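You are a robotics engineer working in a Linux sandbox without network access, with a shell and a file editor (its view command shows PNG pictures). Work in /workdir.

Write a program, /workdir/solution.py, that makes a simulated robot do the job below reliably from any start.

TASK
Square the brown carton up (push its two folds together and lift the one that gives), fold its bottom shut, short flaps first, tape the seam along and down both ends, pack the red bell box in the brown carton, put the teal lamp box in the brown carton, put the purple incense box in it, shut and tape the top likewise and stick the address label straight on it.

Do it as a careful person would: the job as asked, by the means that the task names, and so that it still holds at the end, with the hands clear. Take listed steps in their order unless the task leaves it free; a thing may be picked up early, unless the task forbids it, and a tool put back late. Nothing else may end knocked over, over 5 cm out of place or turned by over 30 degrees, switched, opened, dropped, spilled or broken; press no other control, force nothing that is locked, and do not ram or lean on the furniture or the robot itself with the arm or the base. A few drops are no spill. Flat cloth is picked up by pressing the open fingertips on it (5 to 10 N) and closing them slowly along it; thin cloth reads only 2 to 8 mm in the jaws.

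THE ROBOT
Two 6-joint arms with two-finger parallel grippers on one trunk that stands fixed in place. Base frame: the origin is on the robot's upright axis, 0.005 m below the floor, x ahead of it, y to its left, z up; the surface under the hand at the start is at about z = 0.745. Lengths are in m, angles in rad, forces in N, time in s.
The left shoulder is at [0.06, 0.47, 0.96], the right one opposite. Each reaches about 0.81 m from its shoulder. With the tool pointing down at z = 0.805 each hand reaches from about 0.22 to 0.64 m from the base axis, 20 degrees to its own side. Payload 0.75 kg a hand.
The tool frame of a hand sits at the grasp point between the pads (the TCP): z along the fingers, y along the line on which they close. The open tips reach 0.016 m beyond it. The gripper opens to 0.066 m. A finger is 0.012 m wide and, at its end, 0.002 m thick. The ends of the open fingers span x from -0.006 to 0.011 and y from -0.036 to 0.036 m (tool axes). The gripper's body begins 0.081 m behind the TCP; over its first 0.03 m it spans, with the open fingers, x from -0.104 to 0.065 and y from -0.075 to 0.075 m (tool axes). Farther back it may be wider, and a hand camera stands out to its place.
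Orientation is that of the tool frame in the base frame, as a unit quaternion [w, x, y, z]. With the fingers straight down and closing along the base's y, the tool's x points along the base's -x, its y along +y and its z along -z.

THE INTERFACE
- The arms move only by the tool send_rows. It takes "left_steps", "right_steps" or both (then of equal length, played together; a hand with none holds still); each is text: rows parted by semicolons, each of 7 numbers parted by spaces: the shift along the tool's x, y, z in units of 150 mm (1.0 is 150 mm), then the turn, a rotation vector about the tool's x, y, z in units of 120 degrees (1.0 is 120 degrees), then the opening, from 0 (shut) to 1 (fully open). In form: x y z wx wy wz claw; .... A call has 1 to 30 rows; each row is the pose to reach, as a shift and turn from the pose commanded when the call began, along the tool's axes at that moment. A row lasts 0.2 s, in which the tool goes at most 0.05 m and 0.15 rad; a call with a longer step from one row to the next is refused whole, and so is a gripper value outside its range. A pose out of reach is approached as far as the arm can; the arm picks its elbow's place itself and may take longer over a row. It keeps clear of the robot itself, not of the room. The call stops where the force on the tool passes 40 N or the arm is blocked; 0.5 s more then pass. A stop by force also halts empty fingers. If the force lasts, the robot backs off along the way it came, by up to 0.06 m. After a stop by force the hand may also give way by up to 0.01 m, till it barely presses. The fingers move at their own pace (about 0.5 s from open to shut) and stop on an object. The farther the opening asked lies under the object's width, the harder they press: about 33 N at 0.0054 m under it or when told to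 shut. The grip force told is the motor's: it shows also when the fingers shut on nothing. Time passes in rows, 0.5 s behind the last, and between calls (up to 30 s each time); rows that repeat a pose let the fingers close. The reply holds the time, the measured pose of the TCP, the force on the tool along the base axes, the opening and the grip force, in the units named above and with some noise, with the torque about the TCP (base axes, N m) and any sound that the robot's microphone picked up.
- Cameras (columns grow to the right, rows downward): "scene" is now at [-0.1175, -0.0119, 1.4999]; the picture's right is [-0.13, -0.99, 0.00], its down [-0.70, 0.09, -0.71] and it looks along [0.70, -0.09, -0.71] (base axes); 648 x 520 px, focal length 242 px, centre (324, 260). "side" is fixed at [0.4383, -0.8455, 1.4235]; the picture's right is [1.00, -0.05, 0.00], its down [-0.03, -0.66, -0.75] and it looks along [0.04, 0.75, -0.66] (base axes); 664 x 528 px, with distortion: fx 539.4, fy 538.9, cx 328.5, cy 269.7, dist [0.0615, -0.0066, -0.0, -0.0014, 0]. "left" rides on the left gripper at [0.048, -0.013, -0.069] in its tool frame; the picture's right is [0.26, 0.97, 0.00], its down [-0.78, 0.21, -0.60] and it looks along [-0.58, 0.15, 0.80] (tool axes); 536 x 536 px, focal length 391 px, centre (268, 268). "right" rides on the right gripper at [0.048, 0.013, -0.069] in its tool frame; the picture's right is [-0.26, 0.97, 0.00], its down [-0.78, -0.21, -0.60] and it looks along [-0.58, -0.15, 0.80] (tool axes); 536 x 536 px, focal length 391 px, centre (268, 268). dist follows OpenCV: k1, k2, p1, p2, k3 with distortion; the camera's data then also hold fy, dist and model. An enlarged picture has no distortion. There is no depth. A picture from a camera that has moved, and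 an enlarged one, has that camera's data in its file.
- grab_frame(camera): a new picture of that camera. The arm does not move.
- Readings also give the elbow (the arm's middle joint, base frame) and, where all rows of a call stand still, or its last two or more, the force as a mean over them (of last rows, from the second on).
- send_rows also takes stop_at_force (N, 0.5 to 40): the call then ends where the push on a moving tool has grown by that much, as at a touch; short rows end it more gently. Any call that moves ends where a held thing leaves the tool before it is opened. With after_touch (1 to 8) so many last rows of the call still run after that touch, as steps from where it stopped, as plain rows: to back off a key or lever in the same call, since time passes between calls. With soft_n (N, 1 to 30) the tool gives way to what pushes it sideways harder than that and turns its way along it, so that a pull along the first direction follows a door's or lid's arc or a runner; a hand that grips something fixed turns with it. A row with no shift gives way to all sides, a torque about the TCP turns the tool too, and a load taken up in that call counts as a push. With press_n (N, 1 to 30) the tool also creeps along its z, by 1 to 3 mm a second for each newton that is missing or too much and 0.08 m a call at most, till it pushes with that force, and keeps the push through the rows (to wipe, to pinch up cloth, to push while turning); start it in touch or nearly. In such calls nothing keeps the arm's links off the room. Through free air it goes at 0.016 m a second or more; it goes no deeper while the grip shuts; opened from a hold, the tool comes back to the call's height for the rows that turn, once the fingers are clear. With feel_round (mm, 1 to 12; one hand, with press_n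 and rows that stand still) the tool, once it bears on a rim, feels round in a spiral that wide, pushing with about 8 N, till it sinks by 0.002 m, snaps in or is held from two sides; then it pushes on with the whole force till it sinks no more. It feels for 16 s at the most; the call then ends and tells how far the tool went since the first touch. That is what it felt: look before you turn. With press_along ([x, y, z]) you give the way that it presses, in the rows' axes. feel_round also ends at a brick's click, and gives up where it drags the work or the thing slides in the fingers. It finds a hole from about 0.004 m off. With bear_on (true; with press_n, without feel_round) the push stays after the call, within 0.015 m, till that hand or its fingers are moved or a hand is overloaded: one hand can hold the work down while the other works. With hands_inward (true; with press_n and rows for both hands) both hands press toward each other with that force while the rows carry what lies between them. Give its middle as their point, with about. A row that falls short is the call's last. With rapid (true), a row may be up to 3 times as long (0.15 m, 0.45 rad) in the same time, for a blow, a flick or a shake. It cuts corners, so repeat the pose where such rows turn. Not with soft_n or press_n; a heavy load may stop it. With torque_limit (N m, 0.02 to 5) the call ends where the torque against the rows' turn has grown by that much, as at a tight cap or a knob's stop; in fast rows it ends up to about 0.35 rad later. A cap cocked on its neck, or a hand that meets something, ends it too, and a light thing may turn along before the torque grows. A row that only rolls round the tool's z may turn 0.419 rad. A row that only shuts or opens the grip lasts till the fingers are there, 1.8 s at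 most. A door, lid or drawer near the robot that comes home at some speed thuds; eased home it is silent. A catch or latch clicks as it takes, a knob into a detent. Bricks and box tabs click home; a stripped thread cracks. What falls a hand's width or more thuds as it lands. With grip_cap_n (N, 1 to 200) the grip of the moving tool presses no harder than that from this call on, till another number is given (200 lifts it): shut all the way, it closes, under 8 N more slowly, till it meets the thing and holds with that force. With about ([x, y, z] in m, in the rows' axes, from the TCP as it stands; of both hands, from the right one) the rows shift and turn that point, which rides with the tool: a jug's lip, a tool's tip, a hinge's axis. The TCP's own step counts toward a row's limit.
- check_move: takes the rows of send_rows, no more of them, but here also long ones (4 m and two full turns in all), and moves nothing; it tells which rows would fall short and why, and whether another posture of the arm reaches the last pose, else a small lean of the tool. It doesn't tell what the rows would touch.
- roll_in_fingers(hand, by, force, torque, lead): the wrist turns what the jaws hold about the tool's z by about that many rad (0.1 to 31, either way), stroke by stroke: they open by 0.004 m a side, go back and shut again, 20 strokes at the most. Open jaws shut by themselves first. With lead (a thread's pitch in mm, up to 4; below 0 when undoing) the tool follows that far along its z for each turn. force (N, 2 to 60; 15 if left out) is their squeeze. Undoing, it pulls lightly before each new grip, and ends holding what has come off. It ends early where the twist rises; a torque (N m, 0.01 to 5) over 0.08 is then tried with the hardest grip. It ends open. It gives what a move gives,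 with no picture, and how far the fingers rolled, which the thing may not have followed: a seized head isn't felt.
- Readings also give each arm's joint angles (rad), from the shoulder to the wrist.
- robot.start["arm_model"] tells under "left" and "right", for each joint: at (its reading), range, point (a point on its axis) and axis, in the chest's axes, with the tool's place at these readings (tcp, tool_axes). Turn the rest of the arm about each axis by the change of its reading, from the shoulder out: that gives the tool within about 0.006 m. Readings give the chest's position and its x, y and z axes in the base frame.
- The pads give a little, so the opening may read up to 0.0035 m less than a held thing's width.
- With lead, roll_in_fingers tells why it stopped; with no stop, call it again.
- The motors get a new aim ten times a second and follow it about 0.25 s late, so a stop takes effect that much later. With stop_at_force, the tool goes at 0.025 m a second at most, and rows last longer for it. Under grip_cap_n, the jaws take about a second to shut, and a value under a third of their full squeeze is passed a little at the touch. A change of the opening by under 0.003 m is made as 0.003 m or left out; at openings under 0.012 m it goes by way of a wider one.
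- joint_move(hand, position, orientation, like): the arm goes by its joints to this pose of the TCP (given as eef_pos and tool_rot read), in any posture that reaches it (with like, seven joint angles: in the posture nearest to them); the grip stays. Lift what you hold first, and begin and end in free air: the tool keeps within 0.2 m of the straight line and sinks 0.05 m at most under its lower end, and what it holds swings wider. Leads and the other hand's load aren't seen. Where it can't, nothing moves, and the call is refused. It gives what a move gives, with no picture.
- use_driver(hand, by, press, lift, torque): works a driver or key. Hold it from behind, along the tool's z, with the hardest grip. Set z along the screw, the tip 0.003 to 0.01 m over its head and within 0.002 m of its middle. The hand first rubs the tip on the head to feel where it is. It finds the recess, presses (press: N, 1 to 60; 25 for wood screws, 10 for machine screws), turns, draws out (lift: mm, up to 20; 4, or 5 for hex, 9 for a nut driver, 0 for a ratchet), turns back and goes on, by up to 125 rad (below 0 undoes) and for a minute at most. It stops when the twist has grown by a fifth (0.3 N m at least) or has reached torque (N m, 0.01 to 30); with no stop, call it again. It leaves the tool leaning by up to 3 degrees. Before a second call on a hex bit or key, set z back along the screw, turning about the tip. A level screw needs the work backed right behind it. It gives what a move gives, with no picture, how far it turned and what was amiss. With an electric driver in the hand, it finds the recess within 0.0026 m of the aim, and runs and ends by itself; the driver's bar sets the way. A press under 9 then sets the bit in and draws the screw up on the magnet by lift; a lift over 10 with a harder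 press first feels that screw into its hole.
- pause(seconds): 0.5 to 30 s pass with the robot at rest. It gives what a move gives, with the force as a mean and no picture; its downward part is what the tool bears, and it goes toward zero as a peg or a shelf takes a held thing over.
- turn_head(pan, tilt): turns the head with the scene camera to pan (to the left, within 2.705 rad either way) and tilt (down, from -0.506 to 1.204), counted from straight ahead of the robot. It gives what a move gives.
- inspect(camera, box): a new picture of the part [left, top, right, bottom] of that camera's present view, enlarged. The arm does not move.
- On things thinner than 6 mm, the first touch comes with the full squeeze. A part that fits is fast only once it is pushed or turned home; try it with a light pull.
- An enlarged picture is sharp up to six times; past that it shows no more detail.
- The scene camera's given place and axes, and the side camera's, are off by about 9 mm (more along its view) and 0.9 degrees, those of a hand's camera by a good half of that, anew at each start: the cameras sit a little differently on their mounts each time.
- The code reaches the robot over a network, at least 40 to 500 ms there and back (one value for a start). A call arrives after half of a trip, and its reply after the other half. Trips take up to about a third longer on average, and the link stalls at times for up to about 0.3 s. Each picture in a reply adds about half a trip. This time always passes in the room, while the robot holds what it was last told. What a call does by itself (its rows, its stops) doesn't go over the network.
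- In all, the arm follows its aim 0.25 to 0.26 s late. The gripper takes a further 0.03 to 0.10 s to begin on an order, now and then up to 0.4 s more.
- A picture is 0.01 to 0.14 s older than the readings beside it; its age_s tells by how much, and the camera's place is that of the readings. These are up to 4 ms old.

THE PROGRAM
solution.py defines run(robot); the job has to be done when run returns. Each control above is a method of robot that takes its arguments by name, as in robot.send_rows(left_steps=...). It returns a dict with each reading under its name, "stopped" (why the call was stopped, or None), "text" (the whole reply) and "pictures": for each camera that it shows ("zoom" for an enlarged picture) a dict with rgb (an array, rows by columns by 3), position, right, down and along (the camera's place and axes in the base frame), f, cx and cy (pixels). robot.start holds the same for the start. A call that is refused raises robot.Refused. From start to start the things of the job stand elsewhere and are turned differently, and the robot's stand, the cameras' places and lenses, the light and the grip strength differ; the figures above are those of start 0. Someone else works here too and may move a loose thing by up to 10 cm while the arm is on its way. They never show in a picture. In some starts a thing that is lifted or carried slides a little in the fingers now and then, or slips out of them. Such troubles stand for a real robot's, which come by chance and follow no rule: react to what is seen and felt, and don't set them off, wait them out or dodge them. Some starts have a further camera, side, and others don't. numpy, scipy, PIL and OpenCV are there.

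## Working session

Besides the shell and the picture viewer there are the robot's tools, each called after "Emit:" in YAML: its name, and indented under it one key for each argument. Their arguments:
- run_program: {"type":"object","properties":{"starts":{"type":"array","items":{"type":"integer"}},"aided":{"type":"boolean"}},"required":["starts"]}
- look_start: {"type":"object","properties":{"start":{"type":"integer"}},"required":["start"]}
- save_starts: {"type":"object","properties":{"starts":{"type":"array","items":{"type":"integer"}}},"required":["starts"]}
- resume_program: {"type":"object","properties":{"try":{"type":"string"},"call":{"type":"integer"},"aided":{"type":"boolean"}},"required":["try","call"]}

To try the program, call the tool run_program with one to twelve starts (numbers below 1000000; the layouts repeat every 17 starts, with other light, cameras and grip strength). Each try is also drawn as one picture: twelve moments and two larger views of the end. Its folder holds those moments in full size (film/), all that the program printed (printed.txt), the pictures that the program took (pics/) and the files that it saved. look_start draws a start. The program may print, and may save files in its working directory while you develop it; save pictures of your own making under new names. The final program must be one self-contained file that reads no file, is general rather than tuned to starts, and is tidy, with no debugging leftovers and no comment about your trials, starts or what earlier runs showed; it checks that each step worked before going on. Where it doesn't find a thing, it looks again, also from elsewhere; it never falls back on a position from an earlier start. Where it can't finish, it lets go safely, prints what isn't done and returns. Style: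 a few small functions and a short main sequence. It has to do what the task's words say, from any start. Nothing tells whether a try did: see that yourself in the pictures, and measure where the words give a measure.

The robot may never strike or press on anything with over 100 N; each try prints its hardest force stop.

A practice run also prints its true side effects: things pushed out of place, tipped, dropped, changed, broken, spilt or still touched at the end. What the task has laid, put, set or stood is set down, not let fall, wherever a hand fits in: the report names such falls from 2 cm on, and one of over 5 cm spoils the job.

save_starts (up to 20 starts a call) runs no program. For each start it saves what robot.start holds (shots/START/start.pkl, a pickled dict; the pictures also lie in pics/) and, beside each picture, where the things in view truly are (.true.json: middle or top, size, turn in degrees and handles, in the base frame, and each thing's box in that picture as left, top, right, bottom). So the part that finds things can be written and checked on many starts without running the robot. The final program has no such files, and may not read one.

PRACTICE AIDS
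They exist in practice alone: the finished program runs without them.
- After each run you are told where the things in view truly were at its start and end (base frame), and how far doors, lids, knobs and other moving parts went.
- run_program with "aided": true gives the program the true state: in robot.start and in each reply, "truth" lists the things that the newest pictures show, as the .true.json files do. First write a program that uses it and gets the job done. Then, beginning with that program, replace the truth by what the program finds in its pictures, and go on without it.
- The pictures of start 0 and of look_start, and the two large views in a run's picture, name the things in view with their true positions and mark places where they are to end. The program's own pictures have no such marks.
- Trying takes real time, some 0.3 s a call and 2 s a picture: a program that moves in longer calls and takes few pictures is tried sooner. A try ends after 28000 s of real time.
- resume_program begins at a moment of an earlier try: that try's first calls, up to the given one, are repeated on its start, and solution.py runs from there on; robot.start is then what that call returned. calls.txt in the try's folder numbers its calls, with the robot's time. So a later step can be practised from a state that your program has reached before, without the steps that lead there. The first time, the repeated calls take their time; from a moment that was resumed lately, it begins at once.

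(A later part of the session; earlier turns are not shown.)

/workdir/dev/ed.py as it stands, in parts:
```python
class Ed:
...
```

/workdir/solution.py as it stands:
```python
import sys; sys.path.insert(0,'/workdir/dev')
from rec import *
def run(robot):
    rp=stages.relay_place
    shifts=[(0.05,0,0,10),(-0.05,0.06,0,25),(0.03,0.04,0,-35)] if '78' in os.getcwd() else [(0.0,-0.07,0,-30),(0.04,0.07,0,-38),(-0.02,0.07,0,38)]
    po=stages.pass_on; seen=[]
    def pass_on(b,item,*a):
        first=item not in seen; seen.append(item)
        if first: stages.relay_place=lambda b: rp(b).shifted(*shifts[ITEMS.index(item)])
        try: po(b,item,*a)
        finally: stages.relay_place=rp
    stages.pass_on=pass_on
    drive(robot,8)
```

```bash
cd /workdir && cp final_v4.py solution.py && sed -n 600,790p dev/stages.py
```

```text
# ---------------------------------------------------------------- packing

ASIDE = 0.13


def draw_near(body, place, height):
    """The left hand presses on one end of a long item that is out of its grasp, and draws that end near. Gives the likely place."""
    def draw(body, stance):
        first, last = (tips(item.at(-0.05, 0.013, height + 0.004), rot(Z, stance[0]) @ aimed(place.u, stance[1] + more), 0, 0.004, push)
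                       for item, more, push in [(place, 0, -5 * Z), (drawn, 14, -5 * Z - 2 * drawn.v)])
        body.visit(body.left, [first.moved(0.04 * Z), first, last, last.moved(0.05 * Z, STEADY)])

    drawn = place.shifted(0.06, 0, 0, 33).shifted(-0.06, 0)
    body.best(draw, [(yaw, pitch) for pitch in (60, 54, 48, 42, 35) for yaw in (45, 55, 68)])
    return drawn


def pick(body, arm, item, found, grasps, further):
    """Take an item by the best of some grasps (rise, side, pitch) and go on through further waypoints."""
    def plan(found, grasp):
        (place, height), (rise, side, pitch) = found, grasp
        length, width, _ = 2 * item_shape(item, *found)[0][2]
        bite = 0.85 * height - 0.011 + rise
        held = place.shifted(0, 0, bite, side * (90 if length == width else 180))
        way = tips(held.p, aimed(arm.side * held.u, pitch), min(1, (width + 0.014) / JAWS), SLOW)
        return [way.moved(0.05 * Z), way, *further(way._replace(grip=0), bite, pitch, height)]

    def take(double, ways):
        hand = getattr(double, arm.name)
        double.room = 0.009 + 3 * clearance(*hand.balls(hand.posture(ways[1:])[None]), body.work).min()
        double.visit(hand, ways)

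    def hover(*found):
        grasp = body.choose(lambda double, grasp: take(double, plan(found, grasp)), grasps, 0.009)
        body.enter(arm, plan(found, grasp))
        return grasp

    found, grasp = approach(partial(find_item, body, item), found, hover)
    ways = plan(found, grasp)
    body.go(arm, *ways[:2])
    body.open(arm, 0, 12)
    for carrying in ([], [way for way in ways if not way.grip]):
        body.go(arm, *carrying)
        if body.robot and arm.width < 0.03:
            grasps.remove(grasp)
            raise Failed(f"the {item.name} is not in the hand")
    body.go(arm, *[way for way in ways[2:] if way.grip])


def pass_on(body, item, guess, grasps):
    """The left hand brings an item from the board to where the right hand reaches it."""
    def further(grasp, bite, pitch, _):
        down = tips(relay.at(0, 0, bite), aimed(relay.u, pitch), 0, SLOW)
        return [grasp.moved(0.09 * Z, STEADY), down.moved(0.1 * Z, STEADY), down, down._replace(grip=1).moved(0.06 * Z, STEADY)]

    def bring(body):
        pick(body, body.left, item, found, grasps, further)

    relay, found = relay_place(body), find_item(body, item, guess)
    for _ in range(2 if item.size[0] > JAWS else 0):
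        if body.left.reach(found[0].p, aimed(found[0].u, 55)) > FARTHEST - 0.02 and body.rehearse(bring) < 0.0045:
            found = find_item(body, item, draw_near(body, *found))
    bring(body)
    body.park(body.left)


def put_in(body, item):
    """The right hand sets an item down in the carton, leaning so that the item comes to stand near a long wall."""
    top = body.top

    def further(grasp, bite, pitch, height):
        R = rot(top.u, item.lean) @ aimed(-top.u, pitch)
        down = tips(top.at(item.slot, 0.104 * R[:, 2] @ top.v + 0.004 * np.sign(item.lean), bite + 0.017 - 2 * HALF), R, 0, SLOW)
        free = down._replace(grip=min(1, (2 * item_shape(item, top, height)[0][2][1] + 0.009) / JAWS))
        return [grasp.moved(0.21 * Z, STEADY), down.moved(0.2 * Z, STEADY), down.moved(0.04 * Z, STEADY), down,
                free.moved(0.05 * Z, SLOW), free.moved(0.17 * Z, STEADY)]

    pick(body, body.right, item, find_item(body, item, relay_place(body)), list(itertools.product([0], (0, -1, 1), (66, 70, 62))), further)
    body.park(body.right)


def relay_place(body):
    return body.top.shifted(-0.235, 0, body.board.p[2] - body.top.p[2])


def pack_item(body, item):
    """Pass an item from hand to hand into the carton, and again if it gets out of the right hand's reach."""
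    middle, axes, half = body.blocks.pop(item)
    rises, sides = ((0, 0.007), (0, 1)) if item.size[0] < JAWS else ([0], [0])
    for guess in (Place(middle - half[2] * Z, axes), relay_place(body), relay_place(body)):
        body.insist(body.left, pass_on, item, guess, list(itertools.product(rises, sides, (60, 68, 64, 55, 50, 42, 35))))
        with suppress(Failed):
            return body.insist(body.right, put_in, item)
        body.withdraw(body.right)
    raise Failed(f"the {item.name} does not get into the carton")


def pack(body):
    for item in ITEMS:
        pack_item(body, item)
        find_standing(body, body.top, OPEN)
    push_along(body)
    find_standing(body, body.spot, OPEN)


# ---------------------------------------------------------------- label

def on_label(point, direction, pitch, grip=0):
    return tips(point, aimed(direction, pitch) @ rot(Z, 90), grip, SLOW)


def peel_label(body, flap):
    """The left hand peels the label off the feeder by its free end and lays its other end on a flap."""
    label, = body.find("address label", feeder_shape, body.board.shifted(*LABEL), 0.05, 15)
    grasp, held = (on_label(label.at(0, -0.044), label.v, 50, grip) for grip in (0.4, 0))
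    ways = [grasp.moved(0.04 * (Z - label.v)), grasp.moved(-0.025 * label.v, SLOW), grasp]
    ways += [held.moved(up * Z + ahead * label.v, 0.004) for up, ahead in [(0.02, 0), (0.05, 0.01), (0.08, 0.025), (0.15, 0.05)]]
    ways += [on_label(flap.at(u, 0, height), flap.u, 40) for u, height in [(-0.015, 0.13), (-0.015, 0.08), (-0.037, 0.045), (-0.05, 0.022)]]
    body.visit(body.left, ways)


def dab_label(body, flap):
    """The right hand dabs the label down from its far end on, and the left lets go half way."""
    left, right = body.arms
    dabs = [tips(flap.at(u, 0), aimed(-flap.u, 60), 0.5, SLOW, -8 * Z) for u in np.linspace(0.048, -0.048, 7)]
    ways = [way for dab in dabs for way in (dab.moved(0.015 * Z, STEADY), dab, dab.moved(0.015 * Z, STEADY))]
    body.enter(right, [ways[0].moved(0.04 * Z), *ways])
    body.go(right, *ways[:8])
    body.open(left, 0.15)
    body.go(left, left.goal.moved(-0.03 * flap.u, 0.004), left.goal.moved(0.06 * (Z - flap.u)))
    body.park(left)
    body.go(right, *ways[8:], ways[-1].moved(0.05 * Z))
    body.park(right)


def stick_label(body):
    """Stick the label along the near flap, beside the seam."""
    flap = body.top.shifted(0, -SIDE / 2, 0.002)
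    for _ in range(3):
        body.insist(body.left, peel_label, flap)
        dab_label(body, flap)
        if body.sees(label_shape, flap.turned(Z, 90), 0.03, 5):
            return
        body.check(body.sees(label_shape, body.board.shifted(*LABEL), 0.03, 15), "the label does not lie straight on its flap")
    raise Failed("the label stays on its feeder")


# ---------------------------------------------------------------- the job

JOB = [("find the things", survey), ("open the carton", square), ("square it up", set_square), ("shut and tape its bottom", seal),
       ("turn it over", turn_upright), ("pack the three boxes", pack), ("shut and tape its top", seal), ("stick the label on", stick_label)]


def let_go(body):
    """Put back what the hands hold and draw them clear."""
    with suppress(Failed, body.robot.Refused):
        if body.right.weight:
            body.best(lower_gun, TWISTS)
    for arm in body.arms:
        with suppress(Failed, body.robot.Refused):
            body.withdraw(arm)


def run(robot):
    body = Worker(robot)
    for done, (_, step) in enumerate(JOB):
        try:
            step(body)
        except (Failed, robot.Refused) as trouble:
            let_go(body)
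            print(f"Stopped: {trouble}. Not done: {', '.join(name for name, _ in JOB[done:])}.")
            return
    print("The carton is packed, taped and labelled.")
```

```bash
cd /workdir && cat /tmp/w/mc.py; cat dev/ed.py; cat build.sh
```

```text
import sys,glob,pickle,collections; sys.path.insert(0,'/workdir/dev')
from rec import *
def saved(d,k):
    _,n,st=pickle.load(open(glob.glob(f'{d}/state_{k}_*')[0],'rb')); b=Worker.__new__(Worker); b.__dict__.update(st); b.robot=None; b.room=np.inf; return b
ch=Body.choose; last={}
def choose(b,step,options,*a):
    o=ch(b,step,options,*a); last['o']=o; last['r']=b.rehearse(step,o); return o
Body.choose=choose
rng=np.random.default_rng(0); tally=collections.Counter(); N=int(sys.argv[1])
for d in sorted(glob.glob('/workdir/runs/114_*')):
    b=saved(d,8); print(d[14:],end=' ')
    for item in ITEMS:
        m,a,h=b.blocks.pop(item); relay=relay_place(b)
        rises,sides=((0,0.007),(0,1)) if item.size[0]<JAWS else ([0],[0]); G=list(itertools.product(rises,sides,(60,68,64,55,50,42,35)))
        def attempt(P,step,*a):
            stages.find_item=lambda body,item,guess,*_: (P,item.size[2]); last.clear()
            r=b.rehearse(step,item,*a); return (last.get('o'),round(1000*last.get('r',-1))) if r>-PINCH else None
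        print(attempt(Place(m-h[2]*Z,a),pass_on,None,G),attempt(relay,put_in),end=' | ')
        for i in range(N):
            t=rng.uniform(0,7); s=rng.uniform(.03,.1); yaw=rng.uniform(-40,40); P=relay.shifted(s*np.cos(t),s*np.sin(t),0,yaw)
            pts=np.array([[P.at(u*item.size[0]/2,v*item.size[1]/2,0.005) for u in(-1,0,1) for v in(-1,0,1)]])
            if clearance(pts,np.zeros(9),[*b.work,b.blocks['board']]).min()<0.005: continue
            R=attempt(P,put_in); L=R or attempt(P,pass_on,None,G)
            tally[item.name[:4],f'R{R[0][1]}' if R else 'L' if L else 'none']+=1
            if not L: print(f'[{item.name[:3]} {100*s*np.cos(t):.0f},{100*s*np.sin(t):.0f},{yaw:.0f}]',end='')
    print()
print(sorted(tally.items()))
class Ed:
    def __init__(s,name): s.path=f'/workdir/dev/{name}.py'; s.s=open(s.path).read()
    def __enter__(s): return s
    def __exit__(s,t,*a):
        if not t: open(s.path,'w').write(s.s)
    def __call__(s,a,b):
        assert a in s.s,a
        s.s=s.s.replace(a,b)
    def span(s,a,b,new):
        i=s.s.index(a); j=s.s.index(b,i+1) if b else len(s.s); s.s=s.s[:i]+new+s.s[j:]
#!/bin/bash
# assemble the final program as final.py
cd /workdir; (cat dev/core.py; echo; tail -n +2 dev/sight.py; echo; tail -n +2 dev/stages.py) > final.py; python3 -m py_compile final.py && wc final.py
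```

```bash
cd /workdir && cat dev/core.py
```

```text
import copy
import itertools
import re
from contextlib import suppress
from functools import partial
from typing import NamedTuple

import cv2
import numpy as np
from scipy.optimize import least_squares
from scipy.spatial.transform import Rotation

X, Y, Z = np.eye(3)


class Failed(Exception):
    """A step of the job could not be done."""


# ---------------------------------------------------------------- geometry

def norm(v):
    return np.linalg.norm(v, axis=-1)


def unit(v):
    return np.asarray(v, float) / norm(v)[..., None]


def turn(vector):
    vector = np.array(vector, float)
    return Rotation.from_rotvec(vector.reshape(-1, 3)).as_matrix().reshape(*vector.shape, 3)


def rot(axis, degrees):
    return turn(unit(axis) * np.radians(degrees))


def rotvec(R):
    return Rotation.from_matrix(R).as_rotvec()


def frame(z, y):
    """Tool axes with the fingers along z that close along y."""
    z = unit(z)
    y = unit(y - z * (y @ z))
    return np.column_stack([np.cross(y, z), y, z])


def aimed(direction, pitch):
    """Tool axes that point along a level direction, pitch degrees downward, with level jaws."""
    side = np.cross(Z, direction)
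    return rot(side, pitch) @ frame(direction, side)


class Place(NamedTuple):
    """Where a thing is. For things on the table u points to the right and v away from the robot."""
    p: np.ndarray
    R: np.ndarray
    u = property(lambda self: self.R[:, 0])
    v = property(lambda self: self.R[:, 1])

    def at(self, u, v, w=0.0):
        return self.p + self.R @ [u, v, w]

    def shifted(self, u, v, w=0.0, yaw=0.0):
        return Place(self.at(u, v, w), self.R @ rot(Z, yaw))

    def turned(self, axis, degrees):
        return Place(self.p, self.R @ rot(axis, degrees))

    def nudged(self, change):
        """This place shifted and turned (by a rotation vector) along its own axes."""
        return Place(self.at(*change[:3]), self.R @ turn(change[3:]))

    def __matmul__(self, inner):
        return Place(self.at(*inner.p), self.R @ inner.R)

    def within(self, outer):
        return Place((self.p - outer.p) @ outer.R, outer.R.T @ self.R)

    def block(self, low, high):
        """The block that spans low to high in this place's axes."""
        return self.at(*np.add(low, high) / 2), self.R, np.subtract(high, low) / 2


BASE = Place(np.zeros(3), np.eye(3))


def clearance(centres, radii, blocks):
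    """The least gap between balls (by rows of a path) and blocks."""
    middles, axes, halves = map(np.array, zip(*blocks))
    outside = np.abs(np.einsum("nkbi,bij->nkbj", centres[:, :, None] - middles, axes)) - halves
    gaps = norm(np.maximum(outside, 0)) + np.minimum(outside.max(axis=-1), 0)
    return (gaps - radii[:, None]).min(axis=(1, 2))


# ---------------------------------------------------------------- arms

UPPER, FORE, HAND = np.array([0.06, 0, 0.3]), 0.3, 0.1997
TOOL = np.array([[0, 0, 1], [0, 1, 0], [-1, 0, 0.0]])
LOWEST = np.array([-3.054, -1.815, 0.035, -3.054, -1.832, -3.054])
HIGHEST = np.array([3.054, 1.221, 3.106, 3.054, 2.199, 3.054])
NEAREST, FARTHEST = 0.135, 0.599
PARKED = np.array([0.2, -0.2, 1.6, 0, 1.1, 0])
JAWS = 0.066
PINCH = 0.006  # by so much a rehearsed step may lack room, if there is no better one
FAST, STEADY, SLOW = 0.025, 0.012, 0.006
# A joint comes to rest off its command by its sag (linear in the levers of elbow,
# wrist, hand and camera) and by its friction, which grows with that sag.
SAG = np.array([[0, 0, 0, 0], [0.0334, -0.0033, 0.0276, -0.0035], [0, -0.0027, 0.028, -0.0077],
                [0, 0, 0.0728, 0.0118], [0, 0, 0.0233, 0.0118], [0, 0, 0, 0.025]])
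BIAS = np.array([0, 0.0078, -0.0025, 0, 0, 0])
FRICTION = np.array([0.0028, 0.0107, 0.0053, 0.0032, 0.0043, 0.0038])
LOAD_FRICTION = np.array([0, 0.593, 0.384, 0, 0, 0])
STIFFNESS = np.array([170, 170, 300, 60, 150, 18.0])
# The hand as balls (x, y, z, radius) in the tool's axes: fingers, rail, cameras, wrist.
HAND_BALLS = np.array(
    [[x, side * y, z, r] for x, y, z, r in [(0.003, 0.002, 0.012, 0.005), (0.003, 0.008, -0.012, 0.012),
                                            (-0.008, 0.016, -0.045, 0.013), (0.016, 0.016, -0.045, 0.013),
                                            (-0.008, 0.063, -0.088, 0.014), (0.013, 0.063, -0.088, 0.014),
                                            (0.003, 0.025, -0.095, 0.025)] for side in (1, -1)]
    + [[0.054, 0.015, -0.08, 0.013], [0.054, -0.015, -0.08, 0.013], [-0.08, 0, -0.105, 0.026],
       [-0.045, 0, -0.115, 0.025], [0, 0, -0.135, 0.035], [0, 0, -0.2, 0.04]])


class Way(NamedTuple):
    """A waypoint: true tool pose, opening on the way there, force to press with and metres a row."""
    p: np.ndarray
    R: np.ndarray
    grip: float
    pace: float = FAST
    push: np.ndarray = np.zeros(3)

    def moved(self, shift, pace=FAST):
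        return Way(self.p + shift, self.R, self.grip, pace)


def tips(point, R, grip, pace=FAST, push=np.zeros(3), finger=0):
    """The waypoint that puts the fingertips' middle (or one finger, +1 or -1) on a point."""
    return Way(point - R @ [0.003, finger * grip * JAWS / 2, 0.016], R, grip, pace, push)


def rows_between(a, b):
    return int(np.ceil(max(norm(b.p - a.p) / b.pace, norm(rotvec(a.R.T @ b.R)) / (0.04 + 4 * b.pace), 1e-6)))


def between(a, b, rows):
    """Places, axes and pushes from waypoint a (left out) to b."""
    share = np.arange(1, rows + 1)[:, None] / rows
    return a.p + share * (b.p - a.p), a.R @ turn(share * rotvec(a.R.T @ b.R)), a.push + share * (b.push - a.push)


class Arm:
    """One arm: its true pose, and the commands that bring it to a true pose."""
    shoulder = property(lambda self: self.stand + [0.06, 0.47 * self.side, 0.96])

    def __init__(self, name, reply):
        self.name = name
        self.side = 1 if name == "left" else -1
        self.signs = np.array([-self.side, 1, 1, -self.side, 1, -self.side])
        self.offsets, self.stand = np.zeros(6), np.zeros(3)
        self.strength, self.weight, self.load, self.taken = 0.0, 0.0, np.zeros((0, 4)), None
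        self.grip = self.held = min(1.0, reply[name + "_width"] / JAWS)
        self.read(reply)
        self.halt()

    def read(self, reply):
        w, x, y, z = reply[self.name + "_tool_rot"]
        self.told = Place(self.stand + reply[self.name + "_eef_pos"], Rotation.from_quat([x, y, z, w]).as_matrix())
        self.q = np.delete(reply[self.name + "_joint angles"], 2) * self.signs
        if abs(self.q[4]) > 0.1:
            self.q = self.angles(self.told.p[None], self.told.R[None], self.q)[0]
        self.width, self.strength = reply[self.name + "_width"], max(self.strength, reply[self.name + "_grip_force"])

    def halt(self):
        """Aim at staying where the arm is."""
        self.target, self.heading = self.q + self.offsets, np.zeros(6)
        self.aim, = self.commands(self.target[None], np.zeros((1, 3)))

    def reach(self, p, R):
        return norm(p - HAND * R[..., 2] - self.shoulder)

    @property
    def pose(self):
        return Place(*self.chain(self.q + self.offsets)[:2])

    @property
    def lag(self):
        return self.pose.p - self.goal.p

    @property
    def goal(self):
        return Way(*self.chain(self.target)[:2], self.grip, FAST, self.push)

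    def chain(self, q):
        """Tool place and axes, each joint's axis, the elbow and the wrist at joint angles q."""
        q = np.moveaxis(q, -1, 0)[..., None]
        waist = turn(q[0] * Z)
        elbow = self.shoulder + waist @ turn(q[1] * Y) @ UPPER
        fore = waist @ turn((q[1] + q[2] - np.pi / 2) * Y)
        wrist = elbow + FORE * fore[..., 0]
        rolled = fore @ turn(q[3] * X)
        hand = rolled @ turn(q[4] * Y) @ turn(q[5] * X)
        axes = [waist[..., 2], waist[..., 1], waist[..., 1], fore[..., 0], rolled[..., 1], hand[..., 0]]
        return wrist + HAND * hand[..., 0], hand @ TOOL, np.stack(axes, axis=-2), elbow, wrist

    def angles(self, p, R, before):
        """The joint angles along a path of tool poses, going on from the angles before."""
        wrist = p - HAND * R[..., 2] - self.shoulder
        upper, bend = norm(UPPER), np.arctan2(UPPER[0], UPPER[2])
        far = np.clip(norm(wrist), 0.02, upper + FORE - 1e-6)
        waist = np.arctan2(wrist[:, 1], wrist[:, 0])
        lift = np.arctan2(norm(wrist[:, :2]), wrist[:, 2]) - bend
        lift -= np.arccos((upper ** 2 + far ** 2 - FORE ** 2) / (2 * upper * far))
        elbow = np.pi + bend - np.arccos((upper ** 2 + FORE ** 2 - far ** 2) / (2 * upper * FORE))
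        M = turn(np.outer(np.pi / 2 - lift - elbow, Y)) @ turn(np.outer(-waist, Z)) @ R @ TOOL.T
        plain = np.arctan2(M[:, 1, 0], -M[:, 2, 0])
        roll = np.unwrap(np.r_[before[3], plain], period=np.pi)[1:]
        tilt = np.arccos(np.clip(M[:, 0, 0], -1, 1)) * np.cos(roll - plain)
        spin = np.unwrap(np.r_[before[5], np.arctan2(M[:, 0, 1], M[:, 0, 2]) + roll - plain])[1:]
        return np.column_stack([waist, lift, elbow, roll, tilt, spin])

    def room(self, p, R, q, planning=True):
        """How far a path stays from the ends of the arm's reach and joints, in metres (a radian as 0.1)."""
        reach, motors = self.reach(p, R), q - self.offsets
        jerk = planning * np.abs(np.diff(q, axis=0, prepend=q[:1])).max()
        return min((FARTHEST - 0.01 * self.weight - reach.max()) / (1 + 0.5 * self.weight), reach.min() - NEAREST, 0.1 * (0.9 - jerk),
                   0.1 * np.minimum(motors - LOWEST, HIGHEST - motors).min() - 0.003)

    def posture(self, ways):
        """The joint angles at the first waypoint from which the arm follows them all best."""
        parts = [between(a, b, rows_between(a, b)) for a, b in zip(ways[:1] + ways, ways)]
        p, R, _ = map(np.concatenate, zip(*parts))
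        paths = [self.angles(p, R, [0, 0, 0, roll, 0, 0]) for roll in (-np.pi / 2, np.pi / 2)]
        return max(paths, key=lambda q: min(self.room(p, R, q), 0.02) - 0.001 * norm(q[0] - self.target))[0]

    def balls(self, q, loaded=True):
        """Balls round the hand, its load and the forearm along a joint path."""
        p, R, _, elbow, wrist = self.chain(q)
        balls = np.vstack([HAND_BALLS, self.load[:None if loaded else 0]])
        balls[:8, 1] += np.sign(balls[:8, 1]) * self.grip * JAWS / 2
        forearm = wrist[:, None] + np.linspace(0.2, 1, 5)[:, None] * (elbow - wrist)[:, None]
        return np.hstack([p[:, None] + balls[:, :3] @ R.transpose(0, 2, 1), forearm]), np.r_[balls[:, 3], [0.035] * 5]

    def commands(self, q, push):
        """The poses to ask for so that the true joints follow q and the tool presses with push."""
        p, R, axes, elbow, wrist = self.chain(q)
        shoulder = np.broadcast_to(self.shoulder, p.shape)
        joints = np.stack([shoulder, shoulder, elbow, wrist, wrist, wrist], axis=1)
        levers = [spot[:, None] - joints for spot in (elbow, wrist, wrist + 0.1 * R[..., 2])] + [-0.1 * R[:, None, :, 0]]
        sag = sum(share * np.cross(lever, axes)[..., 2] for share, lever in zip(SAG.T, levers))
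        effort = (np.cross(axes, p[:, None] - joints) * (push + self.weight * Z)[:, None]).sum(axis=-1) / STIFFNESS
        headings = []
        for change in np.diff(q, axis=0, prepend=self.target[None]):
            self.heading = np.clip(self.heading + change / 0.002, -1, 1)
            headings.append(self.heading)
        self.target, self.push = q[-1], push[-1]
        friction = np.array(headings) * (FRICTION + LOAD_FRICTION * np.abs(sag))
        asked = np.clip(q - self.offsets - sag - BIAS + effort + friction, LOWEST + 0.005, HIGHEST - 0.005)
        return list(map(Place, *self.chain(asked)[:2]))


class Body:
    """The robot with both arms. Without a robot it only rehearses and notes the room that it had."""
    arms = property(lambda self: (self.left, self.right))

    def __init__(self, robot):
        self.robot = robot
        self.left, self.right = Arm("left", robot.start), Arm("right", robot.start)
        self.blocks = {"platform": BASE.block((-0.5, -0.6, 0), (0.175, 0.6, 0.833)),
                       "mast": BASE.block((-0.3, -0.1, 0), (-0.06, 0.1, 1.6)),
                       "left shoulder": BASE.block((0, 0.41, 0), (0.12, 0.53, 0.98)),
                       "right shoulder": BASE.block((0, -0.53, 0), (0.12, -0.41, 0.98))}
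        self.work = []
        self.room, self.heard = np.inf, []

    def call(self, control, **arguments):
        reply = getattr(self.robot, control)(**arguments)
        self.heard += re.findall(r"\b(?:rip|snap)\b", reply["text"])
        if "left_eef_pos" in reply:
            self.left.read(reply)
            self.right.read(reply)
        return reply

    def check(self, holds, trouble):
        if self.robot and not holds:
            raise Failed(trouble)

    def forget(self, *names):
        self.blocks = {name: block for name, block in self.blocks.items() if name not in names}

    def other(self, arm):
        return self.left if arm is self.right else self.right

    def rehearse(self, step, *arguments):
        """The least room, in metres, that the arms would have in a step; below zero it cannot be done."""
        double = copy.copy(self)
        double.robot, double.room, double.blocks = None, np.inf, dict(self.blocks)
        double.left, double.right = copy.copy(self.left), copy.copy(self.right)
        with suppress(Failed):
            step(double, *arguments)
        return double.room

    def choose(self, step, options, ample=0.012):
        """The first of the options that leaves ample room in a step, or else the one that leaves most."""
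        best, widest = None, -PINCH
        for option in options:
            room = self.rehearse(step, option)
            if room > widest:
                best, widest = option, room
            if widest > ample:
                break
        if best is None:
            self.room = -1
            raise Failed("there is no place where the arms can work")
        return best

    def best(self, step, options, ample=0.012):
        return step(self, self.choose(step, options, ample))

    def insist(self, arm, step, *arguments):
        """Do a step. Where a thing slips or the hand is stopped, let go, draw back and begin it again."""
        for _ in range(3 if self.robot else 0):
            with suppress(Failed):
                return step(self, *arguments)
            self.withdraw(arm)
        return step(self, *arguments)

    def withdraw(self, arm):
        """Put what the hand still holds back where it was taken, let go and park."""
        if arm.taken and arm.width > 0.002:
            with suppress(Failed):
                self.go(arm, arm.taken.moved(max(0, arm.goal.p[2] - arm.taken.p[2]) * Z, STEADY), arm.taken.moved(0, SLOW))
        arm.weight, arm.load = 0.0, np.zeros((0, 4))
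        self.open(arm, min(1, max(arm.grip, arm.held) + 0.2))
        with suppress(Failed):
            self.go(arm, arm.goal.moved(0.04 * (Z - arm.goal.R[:, 2]), STEADY))
        self.park(arm)

    def gaps(self, arm, q, working=False):
        """How far an arm stays from the things and the other arm along a joint path. At work its fingers may touch."""
        centres, radii = arm.balls(q)
        centres, radii, work = (centres[:, 4:], radii[4:], []) if working else (centres, radii, self.work)
        others, sizes = self.other(arm).balls(self.other(arm).target[None])
        apart = norm(centres[:, :, None] - others) - radii[:, None] - sizes
        return np.minimum(apart.min(axis=(1, 2)), clearance(centres, radii, [*self.blocks.values(), *work]))

    def route(self, arm, last):
        """A joint path to the angles last that keeps off the things, the work and the other arm."""
        first, chance = arm.target, np.random.default_rng(0)
        vias = first + np.sort(chance.random((1500, 2, 6)), axis=1) * (last - first)
        vias += chance.normal(size=(1500, 2, 6)) * chance.random((1500, 1, 1)) * [0.4, 0.7, 0.7, 0.2, 0.5, 0]
        vias = np.clip(vias, LOWEST + 0.2, HIGHEST - 0.2)
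        plans = [np.array([first, last])] + [np.array([first, *via, last]) for via in vias]
        ends = self.gaps(arm, plans[0])
        paces = np.array([0.06, 0.06, 0.07, 0.11, 0.11, 0.13])
        best, widest = None, -np.inf
        for plan in sorted(plans, key=lambda plan: norm(np.diff(plan, axis=0) / paces).sum()):
            q = np.vstack([np.linspace(a, b, int(norm((b - a) / paces)) + 2)[1:] for a, b in zip(plan, plan[1:])])
            rows = np.arange(len(q))
            wanted = np.minimum(0.03, np.minimum(ends[0] + 0.003 * rows, ends[1] + 0.003 * rows[::-1]) - 0.002)
            spare = min((self.gaps(arm, q) - wanted).min(), arm.room(*arm.chain(q)[:2], q) + 0.003)
            if spare > widest:
                best, widest = q, spare
            if spare >= 0:
                break
        if widest < -0.015:
            raise Failed(f"the {arm.name} arm finds no free way")
        return best

    def enter(self, arm, ways):
        """Go through free air to the first waypoint, in a posture that suits the others too."""
        last = arm.posture(ways)
        self.open(arm, ways[0].grip)
        self.allow(arm, ways[0].p[None], ways[0].R[None], last[None])
        self.swing(arm, last)

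    def visit(self, arm, ways):
        self.enter(arm, ways)
        self.go(arm, *ways)

    def enter_both(self, pairs):
        for arm, *ways in zip(self.arms, *pairs):
            self.enter(arm, ways)

    def park(self, arm):
        self.swing(arm, PARKED * [-arm.side, 1, 1, 1, 1, 1])

    def swing(self, arm, last):
        for _ in range(3 if self.robot else 0):
            self.turn_joints(arm, self.route(arm, last))
            self.settle(arm)
            if np.abs(arm.q + arm.offsets - last).max() < 0.5:
                break
            arm.halt()
            self.settle(arm)
        self.check(norm(arm.pose.p - arm.chain(last)[0]) < 0.04, f"the {arm.name} hand does not get to its work")
        arm.target = arm.target if self.robot else last

    def turn_joints(self, arm, q):
        self.send({arm: arm.commands(q, np.zeros((len(q), 3)))})

    def settle(self, arm, stopped=False):
        """Bring the motors to their aim by a joint move, since rows count from a command that drifts and that a stop resets."""
        x, y, z, w = Rotation.from_matrix(arm.aim.R).as_quat().tolist()
        with suppress(self.robot.Refused):
            stopped = self.call("joint_move", hand=arm.name, position=(arm.aim.p - arm.stand).tolist(), orientation=[w, x, y, z],
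                                like=np.insert(arm.q * arm.signs, 2, 0).tolist())["stopped"]
        arm.aim = arm.told if stopped else arm.aim

    def allow(self, arm, p, R, q):
        self.check(arm.room(p, R, q, planning=False) > -0.012, f"the {arm.name} hand cannot reach its work")
        if not self.robot:
            gap = self.gaps(arm, q, working=True).min()
            self.room = min(self.room, arm.room(p, R, q), max(gap, gap / 4), gap + 0.009)
            if self.room < -PINCH:
                raise Failed("there is no room")

    def move(self, ways):
        """Lead the arms together through their lists of waypoints; the jaws change while they stand."""
        parts, last = {arm: [] for arm in ways}, {arm: arm.goal for arm in ways}
        for ends in zip(*ways.values()):
            ends = dict(zip(ways, ends))
            for arm, end in ends.items():
                if end.grip != arm.grip:
                    self.follow(parts)
                    self.open(arm, end.grip)
            rows = max(rows_between(last[arm], ends[arm]) for arm in ways)
            for arm in ways:
                parts[arm].append(between(last[arm], ends[arm], rows))
            last = ends
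        self.follow(parts)

    def go(self, arm, *ways):
        self.move({arm: ways})

    def together(self, pairs):
        self.move(dict(zip(self.arms, zip(*pairs))))

    def follow(self, parts):
        commands = {}
        for arm in filter(parts.get, parts):
            p, R, push = map(np.concatenate, zip(*parts[arm]))
            q = arm.angles(p, R, arm.target)
            self.allow(arm, p, R, q)
            commands[arm], parts[arm] = arm.commands(q, push), []
        if commands:
            self.send(commands)

    def open(self, arm, grip, force=200):
        if grip != arm.grip:
            arm.grip = grip
            self.send({arm: [arm.aim]}, grip_cap_n=force)
            arm.held, arm.taken = arm.width / JAWS, None if grip else arm.goal

    def ease(self, arm):
        """Take most of the allowance for friction off an arm that stays and presses, since it reads as force."""
        arm.heading = 0.4 * arm.heading
        self.go(arm, arm.goal)

    def wait(self, seconds):
        if self.robot:
            self.call("pause", seconds=seconds)

    def send(self, commands, **options):
        """Send the arms' commanded poses, leaving out a few that are out of reach.

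        Friction reads as force, most in a stretched arm, so a stop or two are gone past.
        """
        rows, stops = cut_rows(commands) if self.robot else [], 0
        for arm in [] if self.robot else commands:
            arm.q = arm.target - arm.offsets
        while rows:
            for arm, poses in zip(commands, zip(*rows[:30])):
                numbers = [np.r_[(p - arm.aim.p) @ arm.aim.R / 0.15, np.degrees(rotvec(arm.aim.R.T @ R)) / 120, arm.grip]
                           for p, R in poses]
                options[arm.name + "_steps"] = ";".join(" ".join(f"{x:.5f}" for x in row) for row in numbers)
            reply = self.call("send_rows", **options)
            stopped = reply["stopped"] or "".join(re.findall("out of reach.*", reply["text"]))
            done, short = int((re.findall(r"row (\d+)", stopped) or [30])[0]), "out of reach" in stopped
            for arm, *poses in zip(commands, *rows[:done - short]):
                arm.aim = [arm.aim, *poses][-1]
            if stopped:
                stops += 1
                stretched = any(arm.name in stopped and arm.reach(*arm.pose) > 0.45 for arm in self.arms)
                patience = 6 if short or "grip_cap_n" in options else (1 + 2 * stretched) * ("force" in stopped)
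                self.recover(commands if stops > patience else [])
            rows = cut_rows(dict(zip(commands, zip(*rows[done:])))) if stopped else rows[done:]

    def recover(self, blocked):
        for arm in blocked:
            arm.halt()
        for arm in self.arms:
            self.settle(arm, stopped=True)
        self.check(not blocked, "a hand was stopped on its way")


def cut_rows(commands):
    """The arms' commanded poses in rows that the robot takes, and in short ones where an arm is nearly stretched."""
    def length(arm, a, b):
        stretch = abs(arm.reach(*a) - arm.reach(*b)) / max(0.002, 0.15 * (0.575 - 0.008 * arm.weight - arm.reach(*a)))
        return max(norm(b.p - a.p) / 0.048, norm(rotvec(a.R.T @ b.R)) / 0.147, stretch)

    rows, last = [], [arm.aim for arm in commands]
    for poses in zip(*commands.values()):
        n = 1 + int(max(map(length, commands, last, poses)))
        rows += zip(*[map(Place, *between(Way(*a, 0), Way(*b, 0), n)[:2]) for a, b in zip(last, poses)])
        last = poses
    return rows
```

```bash
cd /workdir && python3 - <<'E'
import sys; sys.path.insert(0,'dev')
from ed import Ed
with Ed('stages') as e:
    e("list(itertools.product([0], (0, -1, 1), (66, 70, 62))), further)","[(0, 0, pitch) for pitch in (66, 70, 62)], further)")
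E
time timeout 560 python3 /tmp/w/mc.py 8 2>&1 | tail -20 | cut -c1-400
```

```text
114_start101 ((0, 0, 60), 25) ((0, 0, 66), 36) | ((0, 1, 64), 9) ((0, 0, 66), 26) | None ((0, 0, 66), 16) | 
114_start58 ((0, 0, 60), 25) ((0, 0, 66), 47) | ((0, 1, 68), 13) ((0, 0, 66), 47) | ((0, 0, 60), 13) ((0, 0, 66), 16) | 
114_start78 ((0, 0, 60), 26) ((0, 0, 66), 47) | ((0, 1, 68), 14) ((0, 0, 66), 47) | ((0, 0, 60), 22) ((0, 0, 66), 16) | 
114_start87 ((0, 0, 60), 27) ((0, 0, 66), 46) | ((0, 1, 68), 13) ((0, 0, 66), 46) | ((0, 0, 60), 24) ((0, 0, 66), 16) | 
114_start88 ((0, 0, 60), 25) ((0, 0, 66), 43) | ((0, 1, 68), 13) ((0, 0, 66), 45) | ((0, 0, 50), 4) ((0, 0, 66), 16) | 
114_start89 ((0, 0, 60), 25) ((0, 0, 66), 46) | ((0, 1, 68), 13) ((0, 0, 66), 46) | ((0, 0, 60), 27) ((0, 0, 66), 16) | 
114_start90 ((0, 0, 60), 25) ((0, 0, 66), 46) | ((0, 1, 68), 13) ((0, 0, 66), 46) | ((0, 0, 60), 35) ((0, 0, 66), 16) | 
114_start91 ((0, 0, 60), 25) ((0, 0, 66), 46) | ((0, 1, 68), 13) ((0, 0, 66), 44) | None ((0, 0, 66), 16) | 
114_start92 ((0, 0, 60), 25) ((0, 0, 66), 47) | ((0, 1, 68), 13) ((0, 0, 66), 45) | ((0, 0, 60), 33) ((0, 0, 66), 16) | 
114_start94 ((0, 1, 60), 14) ((0, 0, 66), 42) | ((0, 1, 68), 10) ((0, 0, 66), 42) | None ((0, 0, 66), 16) | 
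[(('purp', 'L'), 10), (('purp', 'R0'), 29), (('red ', 'L'), 29), (('red ', 'R0'), 32), (('teal', 'L'), 33), (('teal', 'R0'), 27)]
real	0m12.045s
user	0m11.677s
sys	0m0.244s
```

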